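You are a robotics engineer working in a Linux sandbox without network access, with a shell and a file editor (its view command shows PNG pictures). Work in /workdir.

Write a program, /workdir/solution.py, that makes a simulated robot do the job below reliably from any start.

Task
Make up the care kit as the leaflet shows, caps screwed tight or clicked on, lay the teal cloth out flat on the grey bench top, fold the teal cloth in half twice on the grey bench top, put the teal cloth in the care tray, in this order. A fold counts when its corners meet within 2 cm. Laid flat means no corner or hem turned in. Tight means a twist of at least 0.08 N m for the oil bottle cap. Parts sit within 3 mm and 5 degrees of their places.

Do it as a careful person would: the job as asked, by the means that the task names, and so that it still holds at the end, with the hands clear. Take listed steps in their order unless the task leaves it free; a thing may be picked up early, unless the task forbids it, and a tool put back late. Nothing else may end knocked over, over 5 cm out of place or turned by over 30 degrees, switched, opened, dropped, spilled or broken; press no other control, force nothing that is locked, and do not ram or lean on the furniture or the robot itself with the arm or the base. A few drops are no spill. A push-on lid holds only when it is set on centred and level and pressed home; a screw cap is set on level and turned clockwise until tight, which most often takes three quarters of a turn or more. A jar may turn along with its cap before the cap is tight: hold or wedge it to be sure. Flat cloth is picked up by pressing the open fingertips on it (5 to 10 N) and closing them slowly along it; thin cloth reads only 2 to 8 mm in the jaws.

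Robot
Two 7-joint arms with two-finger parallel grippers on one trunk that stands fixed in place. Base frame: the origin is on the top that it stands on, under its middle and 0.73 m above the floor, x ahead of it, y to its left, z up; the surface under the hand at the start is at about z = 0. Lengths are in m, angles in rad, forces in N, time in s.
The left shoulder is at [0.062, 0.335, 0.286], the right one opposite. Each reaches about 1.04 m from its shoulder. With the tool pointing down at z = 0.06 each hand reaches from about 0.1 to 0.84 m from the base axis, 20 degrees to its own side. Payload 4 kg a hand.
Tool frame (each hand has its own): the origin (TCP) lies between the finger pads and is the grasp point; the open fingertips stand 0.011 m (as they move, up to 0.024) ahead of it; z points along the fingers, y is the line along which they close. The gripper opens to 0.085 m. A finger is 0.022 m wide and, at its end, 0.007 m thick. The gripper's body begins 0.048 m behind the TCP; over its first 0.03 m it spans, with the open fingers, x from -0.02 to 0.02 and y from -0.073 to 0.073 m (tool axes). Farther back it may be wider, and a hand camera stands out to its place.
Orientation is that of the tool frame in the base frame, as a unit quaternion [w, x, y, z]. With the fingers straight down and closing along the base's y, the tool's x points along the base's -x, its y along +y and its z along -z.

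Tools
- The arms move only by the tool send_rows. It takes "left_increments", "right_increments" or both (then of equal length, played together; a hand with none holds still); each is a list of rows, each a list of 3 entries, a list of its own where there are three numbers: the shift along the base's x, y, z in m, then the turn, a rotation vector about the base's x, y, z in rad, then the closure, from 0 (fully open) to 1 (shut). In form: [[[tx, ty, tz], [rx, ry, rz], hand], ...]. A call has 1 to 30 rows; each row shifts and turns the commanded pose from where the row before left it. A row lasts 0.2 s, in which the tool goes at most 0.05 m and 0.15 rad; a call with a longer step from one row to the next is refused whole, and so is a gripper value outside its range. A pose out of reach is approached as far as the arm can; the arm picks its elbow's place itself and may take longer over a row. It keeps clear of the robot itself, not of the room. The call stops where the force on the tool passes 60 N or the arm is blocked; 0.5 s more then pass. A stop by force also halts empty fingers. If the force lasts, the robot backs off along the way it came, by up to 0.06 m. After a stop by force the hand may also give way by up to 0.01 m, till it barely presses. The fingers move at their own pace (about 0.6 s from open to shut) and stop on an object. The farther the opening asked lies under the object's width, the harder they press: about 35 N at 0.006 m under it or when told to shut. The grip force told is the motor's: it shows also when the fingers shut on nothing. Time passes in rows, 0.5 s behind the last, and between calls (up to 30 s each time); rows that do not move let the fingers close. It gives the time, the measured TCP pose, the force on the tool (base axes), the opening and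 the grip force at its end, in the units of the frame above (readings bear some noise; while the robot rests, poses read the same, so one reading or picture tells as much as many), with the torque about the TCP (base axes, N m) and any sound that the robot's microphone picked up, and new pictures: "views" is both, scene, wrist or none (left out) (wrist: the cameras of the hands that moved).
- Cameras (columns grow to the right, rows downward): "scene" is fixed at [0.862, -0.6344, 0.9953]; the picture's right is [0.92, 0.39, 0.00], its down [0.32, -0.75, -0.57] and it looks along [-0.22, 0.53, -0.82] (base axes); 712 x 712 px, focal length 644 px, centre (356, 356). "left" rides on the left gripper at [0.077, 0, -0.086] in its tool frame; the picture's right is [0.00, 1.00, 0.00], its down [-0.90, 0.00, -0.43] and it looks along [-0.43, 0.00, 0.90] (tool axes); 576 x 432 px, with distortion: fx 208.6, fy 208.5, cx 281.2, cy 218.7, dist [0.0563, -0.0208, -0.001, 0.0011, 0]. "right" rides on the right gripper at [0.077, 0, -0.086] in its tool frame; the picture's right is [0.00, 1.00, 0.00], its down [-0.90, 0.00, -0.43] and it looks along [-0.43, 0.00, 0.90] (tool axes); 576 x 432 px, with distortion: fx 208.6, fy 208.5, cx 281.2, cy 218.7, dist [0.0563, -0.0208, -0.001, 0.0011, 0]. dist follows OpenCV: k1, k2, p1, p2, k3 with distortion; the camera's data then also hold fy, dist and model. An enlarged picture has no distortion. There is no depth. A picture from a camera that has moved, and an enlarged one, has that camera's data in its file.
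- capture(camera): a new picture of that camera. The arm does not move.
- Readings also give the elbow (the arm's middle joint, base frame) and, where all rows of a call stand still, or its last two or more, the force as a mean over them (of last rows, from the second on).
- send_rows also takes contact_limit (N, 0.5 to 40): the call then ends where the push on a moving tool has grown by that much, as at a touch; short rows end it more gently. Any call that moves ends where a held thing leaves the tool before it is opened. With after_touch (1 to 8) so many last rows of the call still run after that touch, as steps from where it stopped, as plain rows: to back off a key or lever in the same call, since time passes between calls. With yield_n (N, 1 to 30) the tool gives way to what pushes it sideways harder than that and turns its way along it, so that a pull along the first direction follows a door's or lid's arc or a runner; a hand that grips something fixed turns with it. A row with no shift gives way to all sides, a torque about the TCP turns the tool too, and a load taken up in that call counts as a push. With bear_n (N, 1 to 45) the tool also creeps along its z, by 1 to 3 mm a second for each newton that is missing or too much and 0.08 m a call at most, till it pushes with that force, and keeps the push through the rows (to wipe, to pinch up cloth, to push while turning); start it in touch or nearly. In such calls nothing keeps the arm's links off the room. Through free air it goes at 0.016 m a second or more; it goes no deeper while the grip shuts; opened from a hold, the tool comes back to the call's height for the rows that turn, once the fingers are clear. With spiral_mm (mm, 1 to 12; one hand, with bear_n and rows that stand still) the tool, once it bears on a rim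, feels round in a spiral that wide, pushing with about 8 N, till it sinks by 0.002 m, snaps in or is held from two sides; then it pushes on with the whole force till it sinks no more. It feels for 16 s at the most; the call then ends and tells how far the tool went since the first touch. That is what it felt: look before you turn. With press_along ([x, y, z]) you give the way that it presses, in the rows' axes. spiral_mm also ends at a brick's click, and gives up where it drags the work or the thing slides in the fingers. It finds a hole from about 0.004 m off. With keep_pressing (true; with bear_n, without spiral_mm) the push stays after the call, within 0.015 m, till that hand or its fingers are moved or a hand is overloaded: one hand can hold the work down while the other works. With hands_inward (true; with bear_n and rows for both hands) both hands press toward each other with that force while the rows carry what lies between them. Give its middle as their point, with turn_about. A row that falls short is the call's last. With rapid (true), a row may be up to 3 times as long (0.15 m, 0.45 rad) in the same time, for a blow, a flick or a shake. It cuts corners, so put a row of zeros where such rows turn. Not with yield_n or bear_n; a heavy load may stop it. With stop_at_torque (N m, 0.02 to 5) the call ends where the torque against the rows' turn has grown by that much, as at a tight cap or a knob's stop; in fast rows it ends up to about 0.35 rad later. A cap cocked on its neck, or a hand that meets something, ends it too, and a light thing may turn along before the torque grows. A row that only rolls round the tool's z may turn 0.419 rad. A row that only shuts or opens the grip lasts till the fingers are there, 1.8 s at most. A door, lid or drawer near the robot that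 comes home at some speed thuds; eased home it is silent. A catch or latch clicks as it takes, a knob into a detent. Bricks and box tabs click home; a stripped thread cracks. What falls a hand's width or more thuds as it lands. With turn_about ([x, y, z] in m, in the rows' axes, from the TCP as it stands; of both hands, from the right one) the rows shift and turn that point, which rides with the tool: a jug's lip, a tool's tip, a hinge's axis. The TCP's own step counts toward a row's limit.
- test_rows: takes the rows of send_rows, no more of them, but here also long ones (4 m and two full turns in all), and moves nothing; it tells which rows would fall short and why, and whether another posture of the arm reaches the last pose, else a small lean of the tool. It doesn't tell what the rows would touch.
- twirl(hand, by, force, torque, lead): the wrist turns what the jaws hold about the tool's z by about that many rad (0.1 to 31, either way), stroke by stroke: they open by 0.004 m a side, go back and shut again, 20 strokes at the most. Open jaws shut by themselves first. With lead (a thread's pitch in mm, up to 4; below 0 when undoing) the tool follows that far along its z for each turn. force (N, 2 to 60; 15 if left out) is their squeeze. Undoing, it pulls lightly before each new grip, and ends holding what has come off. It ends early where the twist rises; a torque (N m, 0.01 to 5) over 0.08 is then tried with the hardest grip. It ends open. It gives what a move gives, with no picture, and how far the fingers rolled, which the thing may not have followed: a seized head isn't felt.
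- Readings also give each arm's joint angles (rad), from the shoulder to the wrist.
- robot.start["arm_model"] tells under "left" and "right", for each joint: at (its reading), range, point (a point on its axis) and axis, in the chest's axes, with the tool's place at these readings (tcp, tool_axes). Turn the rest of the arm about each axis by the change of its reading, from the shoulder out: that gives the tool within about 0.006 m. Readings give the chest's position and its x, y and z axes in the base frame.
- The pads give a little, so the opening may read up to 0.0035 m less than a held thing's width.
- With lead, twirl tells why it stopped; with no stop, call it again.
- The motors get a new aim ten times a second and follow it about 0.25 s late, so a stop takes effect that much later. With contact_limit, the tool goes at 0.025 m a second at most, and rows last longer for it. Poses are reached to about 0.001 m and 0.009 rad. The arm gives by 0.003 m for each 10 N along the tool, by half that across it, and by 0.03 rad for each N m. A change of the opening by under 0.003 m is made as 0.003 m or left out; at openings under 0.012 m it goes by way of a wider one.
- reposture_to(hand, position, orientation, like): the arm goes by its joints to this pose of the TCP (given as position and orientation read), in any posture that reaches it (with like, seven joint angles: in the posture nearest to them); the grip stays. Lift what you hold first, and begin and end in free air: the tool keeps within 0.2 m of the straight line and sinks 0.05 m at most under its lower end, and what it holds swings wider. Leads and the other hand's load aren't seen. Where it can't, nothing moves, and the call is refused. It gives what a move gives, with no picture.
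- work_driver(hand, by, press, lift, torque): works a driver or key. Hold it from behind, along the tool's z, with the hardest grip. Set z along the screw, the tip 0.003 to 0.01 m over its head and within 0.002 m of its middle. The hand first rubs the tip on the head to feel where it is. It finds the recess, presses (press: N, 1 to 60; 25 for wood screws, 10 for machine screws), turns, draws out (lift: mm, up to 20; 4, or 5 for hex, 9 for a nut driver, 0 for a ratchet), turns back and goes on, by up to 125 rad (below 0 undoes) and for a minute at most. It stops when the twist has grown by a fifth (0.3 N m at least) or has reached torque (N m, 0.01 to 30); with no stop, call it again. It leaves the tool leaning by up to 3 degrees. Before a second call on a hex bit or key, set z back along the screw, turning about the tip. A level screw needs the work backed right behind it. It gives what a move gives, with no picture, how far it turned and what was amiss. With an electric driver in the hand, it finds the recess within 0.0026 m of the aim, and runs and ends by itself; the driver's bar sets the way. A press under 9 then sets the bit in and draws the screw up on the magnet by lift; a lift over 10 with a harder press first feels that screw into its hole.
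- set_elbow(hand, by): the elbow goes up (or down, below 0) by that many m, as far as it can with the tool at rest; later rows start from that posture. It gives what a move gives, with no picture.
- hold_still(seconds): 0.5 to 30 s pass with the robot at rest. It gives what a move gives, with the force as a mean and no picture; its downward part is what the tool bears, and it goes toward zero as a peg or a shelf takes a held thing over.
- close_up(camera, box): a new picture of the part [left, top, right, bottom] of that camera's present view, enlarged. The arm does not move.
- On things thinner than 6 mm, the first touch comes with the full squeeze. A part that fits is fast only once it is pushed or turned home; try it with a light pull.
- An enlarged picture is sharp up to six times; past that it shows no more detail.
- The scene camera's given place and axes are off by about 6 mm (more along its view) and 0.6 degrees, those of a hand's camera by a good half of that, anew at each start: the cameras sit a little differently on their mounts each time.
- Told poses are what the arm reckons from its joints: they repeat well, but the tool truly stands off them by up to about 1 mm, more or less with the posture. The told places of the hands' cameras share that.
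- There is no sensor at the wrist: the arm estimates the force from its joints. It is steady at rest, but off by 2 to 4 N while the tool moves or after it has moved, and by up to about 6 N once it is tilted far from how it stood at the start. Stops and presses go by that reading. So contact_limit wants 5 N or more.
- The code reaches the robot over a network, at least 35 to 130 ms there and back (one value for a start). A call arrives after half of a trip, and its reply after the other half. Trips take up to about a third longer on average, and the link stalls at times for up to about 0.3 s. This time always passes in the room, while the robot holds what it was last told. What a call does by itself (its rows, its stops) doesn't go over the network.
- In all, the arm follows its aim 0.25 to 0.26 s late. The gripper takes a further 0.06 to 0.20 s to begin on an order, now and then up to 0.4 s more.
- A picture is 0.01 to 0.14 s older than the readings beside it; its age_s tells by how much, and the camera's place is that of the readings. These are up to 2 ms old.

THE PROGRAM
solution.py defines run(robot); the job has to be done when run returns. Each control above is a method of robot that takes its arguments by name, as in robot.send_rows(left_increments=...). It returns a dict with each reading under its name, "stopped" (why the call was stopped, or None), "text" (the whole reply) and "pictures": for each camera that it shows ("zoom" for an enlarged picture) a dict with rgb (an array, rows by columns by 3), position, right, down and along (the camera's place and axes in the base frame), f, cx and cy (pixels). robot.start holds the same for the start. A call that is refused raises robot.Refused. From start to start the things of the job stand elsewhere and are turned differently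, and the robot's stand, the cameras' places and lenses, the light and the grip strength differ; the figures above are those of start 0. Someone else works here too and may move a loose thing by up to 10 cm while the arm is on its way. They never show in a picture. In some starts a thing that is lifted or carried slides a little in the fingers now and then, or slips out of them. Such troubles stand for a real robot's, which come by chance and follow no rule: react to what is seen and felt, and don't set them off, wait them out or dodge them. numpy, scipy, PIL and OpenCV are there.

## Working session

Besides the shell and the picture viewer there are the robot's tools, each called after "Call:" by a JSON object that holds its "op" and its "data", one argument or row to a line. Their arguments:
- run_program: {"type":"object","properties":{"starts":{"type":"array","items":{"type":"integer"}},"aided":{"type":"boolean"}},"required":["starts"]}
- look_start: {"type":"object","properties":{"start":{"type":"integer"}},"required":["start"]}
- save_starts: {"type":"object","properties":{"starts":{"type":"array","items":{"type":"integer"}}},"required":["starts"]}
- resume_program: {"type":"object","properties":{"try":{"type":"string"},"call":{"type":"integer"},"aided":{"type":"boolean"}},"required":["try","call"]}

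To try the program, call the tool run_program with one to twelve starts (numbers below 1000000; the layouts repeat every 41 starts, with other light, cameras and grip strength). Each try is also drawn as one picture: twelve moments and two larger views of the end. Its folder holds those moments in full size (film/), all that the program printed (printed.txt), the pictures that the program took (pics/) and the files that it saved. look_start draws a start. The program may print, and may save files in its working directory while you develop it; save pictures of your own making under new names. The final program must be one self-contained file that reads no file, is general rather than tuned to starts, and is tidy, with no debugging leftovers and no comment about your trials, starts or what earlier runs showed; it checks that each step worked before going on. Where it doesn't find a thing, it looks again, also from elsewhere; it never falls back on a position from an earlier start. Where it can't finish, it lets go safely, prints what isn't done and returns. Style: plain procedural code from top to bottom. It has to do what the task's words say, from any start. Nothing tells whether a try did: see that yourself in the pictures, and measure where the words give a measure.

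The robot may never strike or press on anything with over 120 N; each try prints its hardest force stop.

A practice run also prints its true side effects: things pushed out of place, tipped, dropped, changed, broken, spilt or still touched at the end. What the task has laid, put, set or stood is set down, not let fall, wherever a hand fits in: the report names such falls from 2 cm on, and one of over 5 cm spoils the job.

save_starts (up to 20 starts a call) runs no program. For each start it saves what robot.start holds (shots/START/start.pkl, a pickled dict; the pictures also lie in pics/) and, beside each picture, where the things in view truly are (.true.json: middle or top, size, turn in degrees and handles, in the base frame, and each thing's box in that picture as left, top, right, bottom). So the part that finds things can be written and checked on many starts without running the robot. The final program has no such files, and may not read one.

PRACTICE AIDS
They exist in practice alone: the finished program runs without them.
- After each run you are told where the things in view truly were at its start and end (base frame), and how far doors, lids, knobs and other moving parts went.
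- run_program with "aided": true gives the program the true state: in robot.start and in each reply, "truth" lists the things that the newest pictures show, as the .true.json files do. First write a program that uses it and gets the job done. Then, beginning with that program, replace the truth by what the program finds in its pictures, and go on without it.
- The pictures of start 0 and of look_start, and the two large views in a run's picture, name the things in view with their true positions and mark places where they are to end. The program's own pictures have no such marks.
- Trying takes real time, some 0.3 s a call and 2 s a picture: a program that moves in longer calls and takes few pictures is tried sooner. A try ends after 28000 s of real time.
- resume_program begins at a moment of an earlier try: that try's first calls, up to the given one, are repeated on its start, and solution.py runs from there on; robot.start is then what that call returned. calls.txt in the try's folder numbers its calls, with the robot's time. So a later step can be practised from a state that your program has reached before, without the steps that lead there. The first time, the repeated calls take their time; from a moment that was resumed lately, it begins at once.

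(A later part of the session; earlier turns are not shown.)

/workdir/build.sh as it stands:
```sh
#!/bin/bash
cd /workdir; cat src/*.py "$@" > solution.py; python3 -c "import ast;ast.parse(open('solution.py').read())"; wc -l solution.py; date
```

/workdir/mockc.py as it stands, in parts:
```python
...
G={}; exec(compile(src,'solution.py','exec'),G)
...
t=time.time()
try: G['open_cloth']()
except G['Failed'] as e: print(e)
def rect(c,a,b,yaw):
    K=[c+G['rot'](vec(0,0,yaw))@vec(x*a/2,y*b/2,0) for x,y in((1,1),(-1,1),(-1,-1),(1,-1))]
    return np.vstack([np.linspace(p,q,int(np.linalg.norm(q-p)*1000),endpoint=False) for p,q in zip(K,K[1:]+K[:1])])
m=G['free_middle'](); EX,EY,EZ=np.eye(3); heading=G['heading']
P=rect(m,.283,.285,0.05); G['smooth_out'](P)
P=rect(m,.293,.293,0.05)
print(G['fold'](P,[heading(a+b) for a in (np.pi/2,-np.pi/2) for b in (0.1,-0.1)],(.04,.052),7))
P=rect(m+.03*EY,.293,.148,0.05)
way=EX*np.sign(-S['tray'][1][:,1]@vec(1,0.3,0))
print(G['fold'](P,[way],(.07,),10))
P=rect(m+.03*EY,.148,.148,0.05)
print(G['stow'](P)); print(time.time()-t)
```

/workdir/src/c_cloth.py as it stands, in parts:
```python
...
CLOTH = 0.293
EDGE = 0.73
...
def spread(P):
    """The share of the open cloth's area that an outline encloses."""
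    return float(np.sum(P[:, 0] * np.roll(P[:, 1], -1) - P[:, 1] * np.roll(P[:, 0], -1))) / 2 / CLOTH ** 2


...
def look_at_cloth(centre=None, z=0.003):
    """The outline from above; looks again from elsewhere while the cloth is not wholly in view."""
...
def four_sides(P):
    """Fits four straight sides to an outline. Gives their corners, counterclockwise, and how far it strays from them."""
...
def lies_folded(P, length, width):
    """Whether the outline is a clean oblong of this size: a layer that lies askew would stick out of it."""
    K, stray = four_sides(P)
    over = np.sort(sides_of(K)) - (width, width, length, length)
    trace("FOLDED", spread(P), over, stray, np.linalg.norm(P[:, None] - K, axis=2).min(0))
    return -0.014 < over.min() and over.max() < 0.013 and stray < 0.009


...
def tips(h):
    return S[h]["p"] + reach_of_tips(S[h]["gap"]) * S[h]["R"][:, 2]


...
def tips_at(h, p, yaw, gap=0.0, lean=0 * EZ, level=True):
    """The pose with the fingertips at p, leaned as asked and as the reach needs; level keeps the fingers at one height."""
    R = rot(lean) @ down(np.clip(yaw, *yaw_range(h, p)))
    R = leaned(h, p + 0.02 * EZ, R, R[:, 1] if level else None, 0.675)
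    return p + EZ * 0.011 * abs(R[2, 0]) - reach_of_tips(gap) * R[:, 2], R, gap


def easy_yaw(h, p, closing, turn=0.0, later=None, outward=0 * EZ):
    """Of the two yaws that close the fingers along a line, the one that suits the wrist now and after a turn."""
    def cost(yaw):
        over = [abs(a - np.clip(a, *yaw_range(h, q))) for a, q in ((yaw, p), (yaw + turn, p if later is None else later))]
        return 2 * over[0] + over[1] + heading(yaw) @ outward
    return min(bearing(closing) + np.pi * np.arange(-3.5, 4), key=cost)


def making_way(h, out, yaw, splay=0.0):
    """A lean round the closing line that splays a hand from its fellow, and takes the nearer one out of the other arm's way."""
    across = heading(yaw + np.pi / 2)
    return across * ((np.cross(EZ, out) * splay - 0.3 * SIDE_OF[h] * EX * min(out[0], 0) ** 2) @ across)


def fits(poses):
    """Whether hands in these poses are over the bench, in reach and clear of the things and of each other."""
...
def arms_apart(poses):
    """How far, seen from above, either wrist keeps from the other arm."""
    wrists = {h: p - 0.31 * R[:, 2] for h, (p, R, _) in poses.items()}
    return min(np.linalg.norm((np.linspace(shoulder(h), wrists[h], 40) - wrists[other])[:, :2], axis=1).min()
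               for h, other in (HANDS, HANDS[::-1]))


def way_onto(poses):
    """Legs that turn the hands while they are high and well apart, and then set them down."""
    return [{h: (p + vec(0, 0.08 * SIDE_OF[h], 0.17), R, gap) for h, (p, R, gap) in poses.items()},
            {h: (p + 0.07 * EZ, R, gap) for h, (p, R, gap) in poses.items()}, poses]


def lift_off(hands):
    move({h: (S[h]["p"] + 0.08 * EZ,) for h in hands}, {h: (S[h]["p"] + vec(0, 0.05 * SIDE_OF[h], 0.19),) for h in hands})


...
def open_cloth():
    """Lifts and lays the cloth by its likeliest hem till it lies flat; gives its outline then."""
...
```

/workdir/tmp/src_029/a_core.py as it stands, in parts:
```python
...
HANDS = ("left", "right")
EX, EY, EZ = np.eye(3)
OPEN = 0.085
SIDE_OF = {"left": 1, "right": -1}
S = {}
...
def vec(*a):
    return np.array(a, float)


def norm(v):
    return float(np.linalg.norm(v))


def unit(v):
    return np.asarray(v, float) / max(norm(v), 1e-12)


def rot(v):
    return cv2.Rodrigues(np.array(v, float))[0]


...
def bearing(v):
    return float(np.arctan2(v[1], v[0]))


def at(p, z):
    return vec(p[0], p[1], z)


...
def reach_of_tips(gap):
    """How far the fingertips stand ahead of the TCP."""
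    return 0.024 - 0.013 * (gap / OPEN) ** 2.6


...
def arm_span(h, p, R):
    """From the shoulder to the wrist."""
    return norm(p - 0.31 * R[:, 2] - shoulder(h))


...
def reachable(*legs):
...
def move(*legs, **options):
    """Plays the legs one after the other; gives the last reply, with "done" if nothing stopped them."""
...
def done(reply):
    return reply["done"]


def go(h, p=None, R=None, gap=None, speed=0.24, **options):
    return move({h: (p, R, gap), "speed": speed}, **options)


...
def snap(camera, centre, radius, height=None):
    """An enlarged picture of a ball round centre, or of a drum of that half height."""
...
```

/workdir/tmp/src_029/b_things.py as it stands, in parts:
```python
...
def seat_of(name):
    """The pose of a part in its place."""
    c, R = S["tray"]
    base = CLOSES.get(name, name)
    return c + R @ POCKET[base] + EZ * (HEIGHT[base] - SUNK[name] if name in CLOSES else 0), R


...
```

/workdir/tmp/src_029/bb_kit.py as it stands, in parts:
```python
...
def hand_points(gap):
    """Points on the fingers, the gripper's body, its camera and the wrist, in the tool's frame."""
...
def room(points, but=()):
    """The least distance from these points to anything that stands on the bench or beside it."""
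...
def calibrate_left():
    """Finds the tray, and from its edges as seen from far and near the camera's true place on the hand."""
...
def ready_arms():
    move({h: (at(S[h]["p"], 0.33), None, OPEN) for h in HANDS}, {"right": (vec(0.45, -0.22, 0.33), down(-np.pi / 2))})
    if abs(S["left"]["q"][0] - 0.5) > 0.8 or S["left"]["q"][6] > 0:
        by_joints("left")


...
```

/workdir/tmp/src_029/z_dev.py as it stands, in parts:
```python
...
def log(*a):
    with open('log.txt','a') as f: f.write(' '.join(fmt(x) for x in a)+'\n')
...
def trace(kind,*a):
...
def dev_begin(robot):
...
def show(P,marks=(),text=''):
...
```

```bash
cd /workdir && cat > src/d_fold.py <<'E'


# ---------------------------------------------------------------- folding and stowing the cloth

T = dict(over=0.043, inset=0.022, back=0.013, slant=0.7, mid=1.0, end=0.65, roll0=0.2, roll1=2.95, lean=0.08, top=0.10)


def corners_from(P, ahead):
    """The outline's corners: near right, far right, far left and near left, with the far side facing ahead."""
    K = four_sides(P)[0]
    return np.roll(K, 2 - np.argmax((K + np.roll(K, 1, 0)) @ ahead), 0)


def slide(K, goal, marks, gap):
    """Presses on the cloth and draws it till its far side runs along the bench's front edge, with its middle at goal.

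    marks: for each hand, how far behind that side and how far to the left it presses.
    """
    ahead, far = unit(K[1] + K[2] - K[0] - K[3]), (K[1] + K[2]) / 2
    turn, depth = -bearing(ahead), np.mean([back for back, _ in marks.values()])
    first, last = far - depth * ahead, goal - depth * EX
    arms = {h: rot(-EZ * turn) @ vec(depth - back, left, 0) for h, (back, left) in marks.items()}
    yaws = {h: easy_yaw(h, first + arm, np.cross(EZ, ahead), turn, last + rot(EZ * turn) @ arm, 0.1 * EX) for h, arm in arms.items()}

    def poses(t):
        outs = {h: rot(EZ * t * turn) @ arm for h, arm in arms.items()}
        return {h: tips_at(h, first + t * (last - first) + out + 0.003 * EZ, yaws[h] + t * turn, gap,
                           making_way(h, unit(out), yaws[h] + t * turn, 0.17 * (h == "right"))) for h, out in outs.items()}
    legs = [{**poses(t), "speed": 0.075} for t in (0.25, 0.5, 0.75, 1)]
    trace("SLIDE", np.degrees(turn), first, last, [(fits(poses(t)), len(marks) > 1 and arms_apart(poses(t))) for t in (0, 0.5, 1)], np.degrees(list(yaws.values())))
    if "left" not in marks:
        go("left", vec(0.45, 0.4, 0.33))
    if not done(move(*way_onto(poses(0)))):
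        return False
    slid = done(move({"rows": 3}, *legs, {"rows": 1}, bear_n=5))
    trace("stage", "slid", last, 0.2)
    lift_off(marks)
    return slid


def from_the_side(h, p, way, slant, roll, gap, lean):
    """The pose of a hand that comes in from its side at a slant, rolled about its axis, with its lower fingertip at p."""
    out = SIDE_OF[h] * np.cross(EZ, way)
    z, up = -out * np.sin(slant) - EZ * np.cos(slant), EZ * np.sin(slant) - out * np.cos(slant)
    x = way * np.cos(roll) + up * np.sin(roll)
    R = rot(lean * np.cross(way, EZ)) @ np.column_stack([x, np.cross(z, x), z])
    return p + np.sign(R[2, 1]) * R[:, 1] * gap / 2 - reach_of_tips(gap) * R[:, 2], R, gap


def both(grip, middle, slant, roll, wider=0.0, gap=0.0, speed=0.12):
    """A leg that brings the hands' lower fingertips either side of middle."""
    across, lean = np.cross(EZ, grip["way"]) * (grip["half"] + wider), T["lean"] * np.clip((middle[0] - 0.6) / 0.1, 0, 1)
    return {"speed": speed, **{h: from_the_side(h, middle + side * across, grip["way"], slant, roll + grip["rolls"][h], gap, lean)
                               for h, side in SIDE_OF.items()}}


def clamp(grip, middle):
    """Takes the overhanging corners by their faces, each with a finger from below."""
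    C = np.array(TRUTH["teal cloth"]["own_corners"]); C = C[C[:, 0] > 0.725]
    droop = vec(0.004, 0, 0.006 - 0.7 * min(0, C[:, 2].min())) if len(C) else vec(0.004, 0, 0.012)
    low, how = middle - droop, (T["slant"], T["roll0"])
    legs = [both(grip, at(middle - 0.06 * EX, 0.17), *how, 0.09, OPEN, 0.24), both(grip, at(low, 0.03), *how, 0.06, OPEN, 0.24),
            both(grip, low - 0.02 * EZ, *how, 0.06, OPEN), both(grip, low - 0.02 * EZ, *how, 0.008, OPEN, 0.08)]
    trace("CLAMP", middle, grip["half"], droop, C, [[arm_span(h, *leg[h][:2]) for h in HANDS] for leg in legs], reachable(*legs))
    if not done(move(*legs)):
        return False
    trace("stage", "under", middle, grip["half"] + 0.06)
    for h in HANDS: snap(h, tips(h), 0.07)
    move(both(grip, middle, *how, 0, OPEN, 0.05), *[both(grip, middle, *how, 0, gap) for gap in (0.07, 0.055, 0.04, 0.027, 0.015, 0)], {"rows": 3})
    trace("GAPS", [S[h]["gap"] for h in HANDS], [S[h]["force"] for h in HANDS])
    trace("stage", "clamped", middle, grip["half"] + 0.06)
    for h in HANDS: snap(h, tips(h), 0.07)
    return True


def fold(K, layers):
    """Takes the overhanging end over to the near one."""
    way = unit(K[1] + K[2] - K[0] - K[3])
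    grip = dict(way=way, half=norm(K[3] - K[0]) / 2 - T["inset"], rolls=dict(left=0, right=np.pi))
    last = (K[0] + K[3]) / 2 + T["back"] * way + (0.007 + 0.002 * layers) * EZ
    first = at(last + (CLOTH - 2 * T["back"]) * way, 0.006)
    if not clamp(grip, first):
        return False
    legs = []
    for t in np.linspace(0, 1, 11)[1:]:
        height = min(T["top"], 0.24 * t, 0.24 * (1 - t))
        slant = np.interp(t, (0, 0.35, 0.6, 1), (T["slant"], T["mid"], T["mid"], T["end"]))
        roll = np.interp(t, (0, 0.3, 0.6, 1), (T["roll0"], 1.3, 1.8, T["roll1"]))
        legs.append(both(grip, first + t * (last - first) + height * EZ, slant, roll, -0.04 * height))
    trace("FOLD", last, reachable(*legs), min(room(np.vstack([leg[h][0] + hand_points(0) @ leg[h][1].T for h in HANDS]), ["bench"]) for leg in legs))
    move(*legs[:5])
    trace("stage", "hang", (first + last) / 2 + 0.05 * EZ, 0.2)
    move(*legs[5:])
    trace("stage", "laid", last + 0.05 * EX, 0.2)
    for h in HANDS: snap(h, tips(h), 0.07)
    how = T["end"], T["roll1"]
    move(both(grip, last, *how, 0, 0.02), {"rows": 2}, both(grip, last + 0.004 * EZ, *how, 0.04, 0.02, 0.06),
         both(grip, last + 0.08 * EZ, *how, 0.04, 0.02, 0.2))
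    return True


def stow(K):
    """Lifts the folded cloth by its overhanging corners and lays it into the tray's compartment."""
    (c, R), way, length = S["tray"], unit(K[1] + K[2] - K[0] - K[3]), CLOTH / 2 - T["back"]
    grip = dict(way=way, half=norm(K[3] - K[0]) / 2 - T["inset"], rolls=dict(left=0, right=0))
    first = (K[0] + K[3]) / 2 + length * way + 0.006 * EZ
    if not clamp(grip, first):
        return False
    there = dict(grip, way=max((-R[:, 1], R[:, 0], -R[:, 0], R[:, 1]), key=lambda d: d[0]))
    last = c + R @ vec(0, -0.035, 0.016) + (length - CLOTH / 4) * there["way"]
    legs = [both(grip, first - back * way + z * EZ, 0.8, roll) for back, z, roll in ((0.02, 0.035, 0.7), (0.08, 0.11, 1.3), (0.11, 0.17, 1.45))]
    legs += [both(there, last - back * there["way"] + z * EZ, slant, roll, speed=0.15) for back, z, slant, roll in (
        (length + 0.008, length + 0.035, 0.7, 1.45), (length - 0.015, length - 0.02, 0.7, 1.2), (0.045, 0.04, 0.55, 0.7), (0.012, 0.012, 0.45, 0.3), (0, 0, 0.45, 0.1))]
    trace("STOW", last, reachable(*legs), [room(np.vstack([leg[h][0] + hand_points(0) @ leg[h][1].T for h in HANDS]), ["bench"]) for leg in legs])
    move(*legs[:4], {"rows": 3})
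    trace("stage", "hang", last + 0.07 * (EZ - there["way"]), 0.15)
    move(*legs[4:])
    trace("stage", "laid", last - 0.05 * there["way"], 0.15)
    for h in HANDS: snap(h, tips(h), 0.07)
    move(both(there, last, 0.45, 0.1, 0, 0.016), {"rows": 2}, both(there, last + 0.035 * EZ, 0.45, 0.1, 0.03, 0.016, 0.06),
         both(there, last + 0.13 * EZ, 0.45, 0.1, 0.04, 0.016, 0.2))
    return True
E
cat > exp/f2.py <<'E'
def seen(text, centre=None, z=0.003, r=0.2):
    P=look_at_cloth(centre,z); show(P,[],text); snap('left',P.mean(0),r,0.0); return P
def chain(P,first=0,last=9):
    over=EDGE+T['over']
    if first<=0<=last:
        slide(corners_from(P,EX),vec(over,-0.11,0),dict(left=(0.06,0.122),right=(0.06,-0.122)),0.0); P=seen('slid1')
    if first<=1<=last:
        fold(corners_from(P,EX),1); P=seen('fold1'); lies_folded(P,CLOTH,CLOTH/2)
    if first<=2<=last:
        slide(corners_from(P,EY),vec(0.692,-0.06,0),dict(left=(0.055,0),right=(0.238,0)),OPEN); P=seen('turned')
        slide(corners_from(P,EX),vec(over,-0.06,0),dict(right=(0.06,0)),OPEN); P=seen('slid2')
    if first<=3<=last:
        fold(corners_from(P,EX),2); P=seen('fold2',r=0.12); lies_folded(P,CLOTH/2,CLOTH/2)
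    if first<=4<=last:
        slide(corners_from(P,EY),vec(over,-0.04,0),dict(right=(0.07,0)),OPEN); P=seen('slid3',r=0.12)
    if first<=5<=last:
        stow(corners_from(P,EX)); P=seen('end',S['tray'][0]-0.035*S['tray'][1][:,1],0.01,0.12); lies_folded(P,CLOTH/2,CLOTH/2)
E
cat exp/e2.py | head -30; for s in 1 2 4 13 15 0; do echo $s $(grep -B6 -m1 "TRUTH.* fold " runs/029_start$s/log.txt | grep mv | tail -1 | cut -c1-30); done; grep -n "def calibrate_left" -A25 src/bb_kit.py; grep -n "def set_white" -A12 src/*.py;  grep -n "def tinted" -A22 src/*.py
```

```text
def corners(tag,zoom=None):
    if zoom is None: snap('scene',vec(0.55,0,0),0.2)
    else: snap('scene',zoom,0.07)
    C=np.array(TRUTH['teal cloth']['own_corners']); d=np.sort([norm(C[i]-C[j]) for i in range(4) for j in range(i)])
    log('C',tag,np.round(1000*C).astype(int).tolist(),'pairs',np.round(1000*d).astype(int).tolist(),'top',TRUTH['teal cloth']['top_z'],'gap',[S[h]['gap'] for h in HANDS],'tipz',[tips(h)[2] for h in HANDS])
    return C
def fake():
    snap('scene',vec(0.55,0.1,0),0.4); t=TRUTH['care tray']
    S['tray']=(at(t['centre'],0),rot(EZ*np.radians(t['yaw']))); S['things']={n:seat_of(n) for n in NAMES}
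    set_white([snap('left',vec(0.55,0,0),0.29,0.0)])
def sweep(stroke,outer,bite,step,force):
    inner={h:p+reach_of_tips(bite)*R[:,2]-outer*bite/2 for h,(p,R,g) in stroke['poses'].items()}
    def pose(h,g,z=0):
        R=rot(np.cross(EZ,outer)*np.arctan2(step,max(g,0.018)+0.007))@stroke['poses'][h][1]
        y=R[:,1]*np.sign(R[:,1]@outer)
        return inner[h]+z*EZ+y*g/2-reach_of_tips(g)*R[:,2],R,g
    move(*way_onto({h:pose(h,bite) for h in HANDS}))
    move({'left':(),'right':(),'rows':3},bear_n=force)
    corners('pressed',tips('right'))
    dz={h:S[h]['p'][2]-pose(h,bite)[0][2] for h in HANDS}
    gaps=np.linspace(bite,0.014,7)[1:]
    move(*[{h:pose(h,g,dz[h]) for h in HANDS} for g in gaps[:3]],bear_n=force); corners('half',tips('right'))
    dz={h:S[h]['p'][2]-pose(h,gaps[2])[0][2] for h in HANDS}
    move(*[{h:pose(h,g,dz[h]) for h in HANDS} for g in gaps[3:]],{**{h:pose(h,HOLD,dz[h]) for h in HANDS},'rows':2},{'rows':3},bear_n=force); corners('shut',tips('right'))
    move({h:(S[h]['p']+0.014*EZ,) for h in HANDS},{'rows':1})
    log('GAPS',[S[h]['gap'] for h in HANDS],[S[h]['squeeze'] for h in HANDS])
def run(robot):
    dev_begin(robot); n=run_no(); S['sid']=n; fake()
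    m=free_middle(); P=look_at_cloth(); C=corners('start'); way=EX
    K=four_sides(P)[0]; k=int(np.argmax(sides_of(K)[:2]))
1 mv t=210.8 w=974 (l 13 [0.52
2 mv t=240.8 w=1043 (l 9 [0.52
4 mv t=250.3 w=1010 (l 23 [0.5
13 mv t=284.2 w=1147 (l 8 [0.52
15
0 mv t=237.6 w=825 (l 13 [0.52
102:def calibrate_left():
103-    """Finds the tray, and from its edges as seen from far and near the camera's true place on the hand."""
104-    for shift in (0, -0.16, 0.08):
105-        views = look_over_goods(shift)
106-        set_white(views)
107-        if find_tray(views, np.zeros(6)):
108-            near = [(*(0.04 * heading(yaw))[:2], 0.22, yaw) for yaw in (-0.25 * np.pi, -0.75 * np.pi, -1.25 * np.pi)]
109-            views += look_round("left", S["tray"][0], near, 0.18)
110-            if keep_tray(*fit_tray(*S["tray"], views, S["left"]["mount"])):
111-                return
112-    raise Failed("the tray was not found")
113-
114-
115-def off_seat(name):
116-    """How far a part is beside its place, how far above it, and how far it leans."""
117-    c, R = S["things"][name]
118-    off = middle_of(name, c, R) - middle_of(name, *seat_of(name))
119-    return norm(off[:2]), off[2], np.arccos(min(R[2, 2], 1))
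120-
121-
122-def is_home(name):
123-    beside, above, lean = off_seat(name)
124-    return beside < 0.003 and abs(above) < 0.002 and lean < 0.08 + 0.06 * (name in CLOSES)
125-
126-
127-def survey():
src/b_things.py:91:def set_white(views):
src/b_things.py-92-    """Takes the commonest colour on the bench as this camera's grey."""
src/b_things.py-93-    plans = [plan_view(v, vec(0.55, v["p"][1], 0), 0.17, pitch=0.004, image=smooth(v) + 2) for v in views]
src/b_things.py-94-    colours = np.vstack([flat[seen] for flat, seen in plans])
src/b_things.py-95-    warmth = np.log(colours[:, 0] / colours[:, 2])
src/b_things.py-96-    counts, bounds = np.histogram(warmth, 200, (-1, 1))
src/b_things.py-97-    common = bounds[np.argmax(ndimage.gaussian_filter1d(counts * 1.0, 1.5))] + 0.005
src/b_things.py-98-    S[views[0]["camera"]]["white"] = np.median(colours[abs(warmth - common) < 0.04], 0)
src/b_things.py-99-
src/b_things.py-100-
src/b_things.py-101-def tinted(v, name):
src/b_things.py-102-    """Where the picture shows the colour of a thing."""
src/b_things.py-103-    if "tints" not in v:
src/b_things.py:101:def tinted(v, name):
src/b_things.py-102-    """Where the picture shows the colour of a thing."""
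src/b_things.py-103-    if "tints" not in v:
src/b_things.py-104-        r, light, b = np.moveaxis(np.log((smooth(v) + 2) / S[v["camera"]]["white"]), -1, 0)
src/b_things.py-105-        red, blue = r - light, b - light
src/b_things.py-106-        around = cv2.medianBlur(np.ascontiguousarray(v["rgb"][..., 1]), int(0.1 * min(v["f"], 1200)) * 2 + 1)
src/b_things.py-107-        amber = red > np.minimum(0.11 - 0.55 * np.minimum(blue, 0), 0.44)
src/b_things.py-108-        yellow = (blue < -0.1 - 1.7 * red) & (blue < -0.35) & (red > 0.03) & (red < 0.32)
src/b_things.py-109-        gold = yellow & (blue < -0.9 + 0.5 * np.maximum(light - 0.4, 0))
src/b_things.py-110-        v["tints"] = {
src/b_things.py-111-            OIL: amber, TIN: yellow & ~gold & (light > 0), LID: yellow,
src/b_things.py-112-            SOAP: (abs(red) < 0.06) & (abs(blue + 0.02) < 0.07) & (smooth(v)[..., 1] > 1.17 * around) & (light > 0.12),
src/b_things.py-113-            OIL_CAP: (red < -0.17) & (blue < -0.13) & (blue < 0.35 * red), SOAP_CAP: (blue > 0.3) & (red < -0.15),
src/b_things.py-114-            "tray": (red > 0.1) & (blue < -0.15) & ~amber & ~yellow,
src/b_things.py-115-            "board": (red < -0.09) & (red > -0.27) & (blue > 0.08) & (blue < 0.26),
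src/b_things.py-116-            "cloth": (red < -0.24) & (abs(blue) < 0.26) & (blue > 0.35 * red) & (blue < -0.4 * red) & (light > -2.3)}
src/b_things.py-117-    return v["tints"][name].astype(np.float32)
src/b_things.py-118-
src/b_things.py-119-
src/b_things.py-120-def rectangle(views, name, z):
src/b_things.py-121-    """The middle of the largest patch of a colour at the height z, and the heading of its long sides."""
src/b_things.py-122-    plans = [plan_view(v, vec(0.55, 0.35, 0), 0.42, z, 0.002, tinted(v, name)) for v in views]
src/b_things.py-123-    share = sum(flat for flat, _ in plans) / np.maximum(sum(seen * 1.0 for _, seen in plans), 1)
```

```bash
cd /workdir && cat > exp/f3.py <<'E'
def run(robot):
    dev_begin(robot); S['wall']=1450; S['trailing']=EY
    sid=S['sid']
    if sid in (0,4,9,13): T.update(roll0=0.0,over=0.048)
    if sid in (1,6,10,15): T.update(roll0=0.3,over=0.042)
    if sid in (2,7,3,12): T.update(roll0=0.3,over=0.04,slant=0.9,end=0.8,mid=1.1)
    try:
        ready_arms(); calibrate_left()
        S['things']={n:seat_of(n) for n in NAMES}
        P=open_cloth(); show(P,[],'flat')
        chain(P)
    except Enough: pass
    except Failed as e:
        log('FAILED',e); print('FAILED',e)
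E
python3 - <<'E'
s=open('/workdir/exp/f2.py').read()
s=s.replace("    if first<=2<=last:\n","        if spread(P)>0.62: return\n    if first<=2<=last:\n").replace("    if first<=4<=last:\n","        if spread(P)>0.36: return\n    if first<=4<=last:\n")
open('/workdir/exp/f2.py','w').write(s)
s=open('/workdir/mockc.py').read()
i=s.index("try: G['open_cloth']")
s=s[:i]+'''def rect(c,a,b,yaw):
    K=[c+G['rot'](vec(0,0,yaw))@vec(x*a/2,y*b/2,0) for x,y in((1,1),(-1,1),(-1,-1),(1,-1))]
    return np.vstack([np.linspace(p,q,int(np.linalg.norm(q-p)*1000),endpoint=False) for p,q in zip(K,K[1:]+K[:1])])
m=G['free_middle'](); EX,EY,EZ=np.eye(3)
G['TRUTH'].setdefault('teal cloth',dict(own_corners=[[.77,0,-.01]]*4,lies_open=1,top_z=0))
seq=[rect(vec(.627,-.11,0),.293,.293,.02),rect(vec(.555,-.11,0),.148,.293,.02),rect(vec(.546,-.06,0),.293,.148,.02),rect(vec(.627,-.06,0),.293,.148,.02),rect(vec(.555,-.06,0),.148,.148,.02),rect(vec(.70,-.04,0),.148,.148,.02),rect(vec(.58,.29,0),.148,.148,.02)]
look=G['look_at_cloth']
def fake(*a):
    look(); return seq.pop(0)
G['look_at_cloth']=fake
G['chain'](rect(m,.293,.293,0.05)); print(time.time()-t)
os.system('grep -E "^(SLIDE|CLAMP|FOLD |STOW)" log.txt | cut -c1-400')
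'''
open('/workdir/mockf.py','w').write(s)
E
./build.sh exp/f2.py exp/f3.py && python3 mockf.py 1.6 7 && python3 mockf.py 0.1 7 | grep STOW;  python3 mockf.py 0.55 7 | grep STOW; python3 mockf.py -1.5 7 | grep STOW; python3 mockf.py 1.1 7 | grep STOW
```

```text
1907 solution.py
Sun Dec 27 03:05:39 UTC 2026
SLIDE -2.8648 [0.6344, -0.0257, 0.0] [0.713, -0.11, 0.0] ((True 0.244) (True 0.244) (True 0.2516)) [-177.1352, 182.8648]
CLAMP [0.7605, -0.1073, 0.006] 0.1245 [0.004, 0.0, 0.013] [[0.77, 0.0, -0.01], [0.77, 0.0, -0.01], [0.77, 0.0, -0.01], [0.77, 0.0, -0.01]] ((0.624 0.6588) (0.6639 0.6875) (0.6651 0.6886) (0.6743 0.6791)) True
FOLD [0.4935, -0.1127, 0.009] True 0.0076
SLIDE -91.1459 [0.555, -0.11, 0.0] [0.5455, -0.06, 0.0] ((False 0.2373) (False 0.2642) (False 0.1189)) [-268.8541, 271.1459]
SLIDE -1.1459 [0.6325, -0.0583, 0.0] [0.713, -0.06, 0.0] ((True False) (True False) (True False)) [181.1459]
CLAMP [0.7605, -0.0573, 0.006] 0.052 [0.004, 0.0, 0.013] [[0.77, 0.0, -0.01], [0.77, 0.0, -0.01], [0.77, 0.0, -0.01], [0.77, 0.0, -0.01]] ((0.6275 0.6373) (0.6684 0.6724) (0.6696 0.6735) (0.6804 0.6733)) True
FOLD [0.4935, -0.0627, 0.011] True 0.0096
SLIDE -91.1459 [0.5549, -0.056, 0.0] [0.703, -0.04, 0.0] ((True False) (True False) (True False)) [271.1459]
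CLAMP [0.7595, -0.0388, 0.006] 0.052 [0.004, 0.0, 0.013] [[0.77, 0.0, -0.01], [0.77, 0.0, -0.01], [0.77, 0.0, -0.01], [0.77, 0.0, -0.01]] ((0.6249 0.6355) (0.6649 0.6712) (0.6661 0.6724) (0.6755 0.6736)) True
STOW [0.6352, 0.2928, 0.016] True (0.0358 0.1113 0.1718 0.0692 0.0444 0.0347 0.0175 0.0062)
2.0365676879882812
STOW [0.6034, 0.2612, 0.016] True (0.0358 0.1113 0.1718 0.0827 0.0366 0.0092 0.0066 -0.0008)
STOW [0.6097, 0.2917, 0.016] True (0.0358 0.1113 0.1718 0.0827 0.0366 0.0092 0.0066 -0.0008)
STOW [0.5652, 0.2918, 0.016] True (0.0358 0.1113 0.1718 0.1 0.0795 0.0347 0.0078 -0.0007)
STOW [0.6249, 0.2468, 0.016] True (0.0358 0.1113 0.1718 0.0692 0.0444 0.0347 0.0176 0.0063)
```

```bash
cd /workdir && sed -i 's/last + rot(EZ \* turn) @ arm, 0.1 \* EX)/last + rot(EZ * turn) @ arm, 0.1 * EX + 2 * arm)/' src/d_fold.py && ./build.sh exp/f2.py exp/f3.py && python3 mockf.py 1.6 7 | grep SLIDE
```

```text
1907 solution.py
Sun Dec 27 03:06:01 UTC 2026
SLIDE -2.8648 [0.6344, -0.0257, 0.0] [0.713, -0.11, 0.0] ((True 0.244) (True 0.244) (True 0.2516)) [-177.1352, 182.8648]
SLIDE -91.1459 [0.555, -0.11, 0.0] [0.5455, -0.06, 0.0] ((True 0.2373) (True 0.2642) (True 0.1189)) [-88.8541, 271.1459]
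SLIDE -1.1459 [0.6325, -0.0583, 0.0] [0.713, -0.06, 0.0] ((True False) (True False) (True False)) [181.1459]
SLIDE -91.1459 [0.5549, -0.056, 0.0] [0.703, -0.04, 0.0] ((True False) (True False) (True False)) [271.1459]
```

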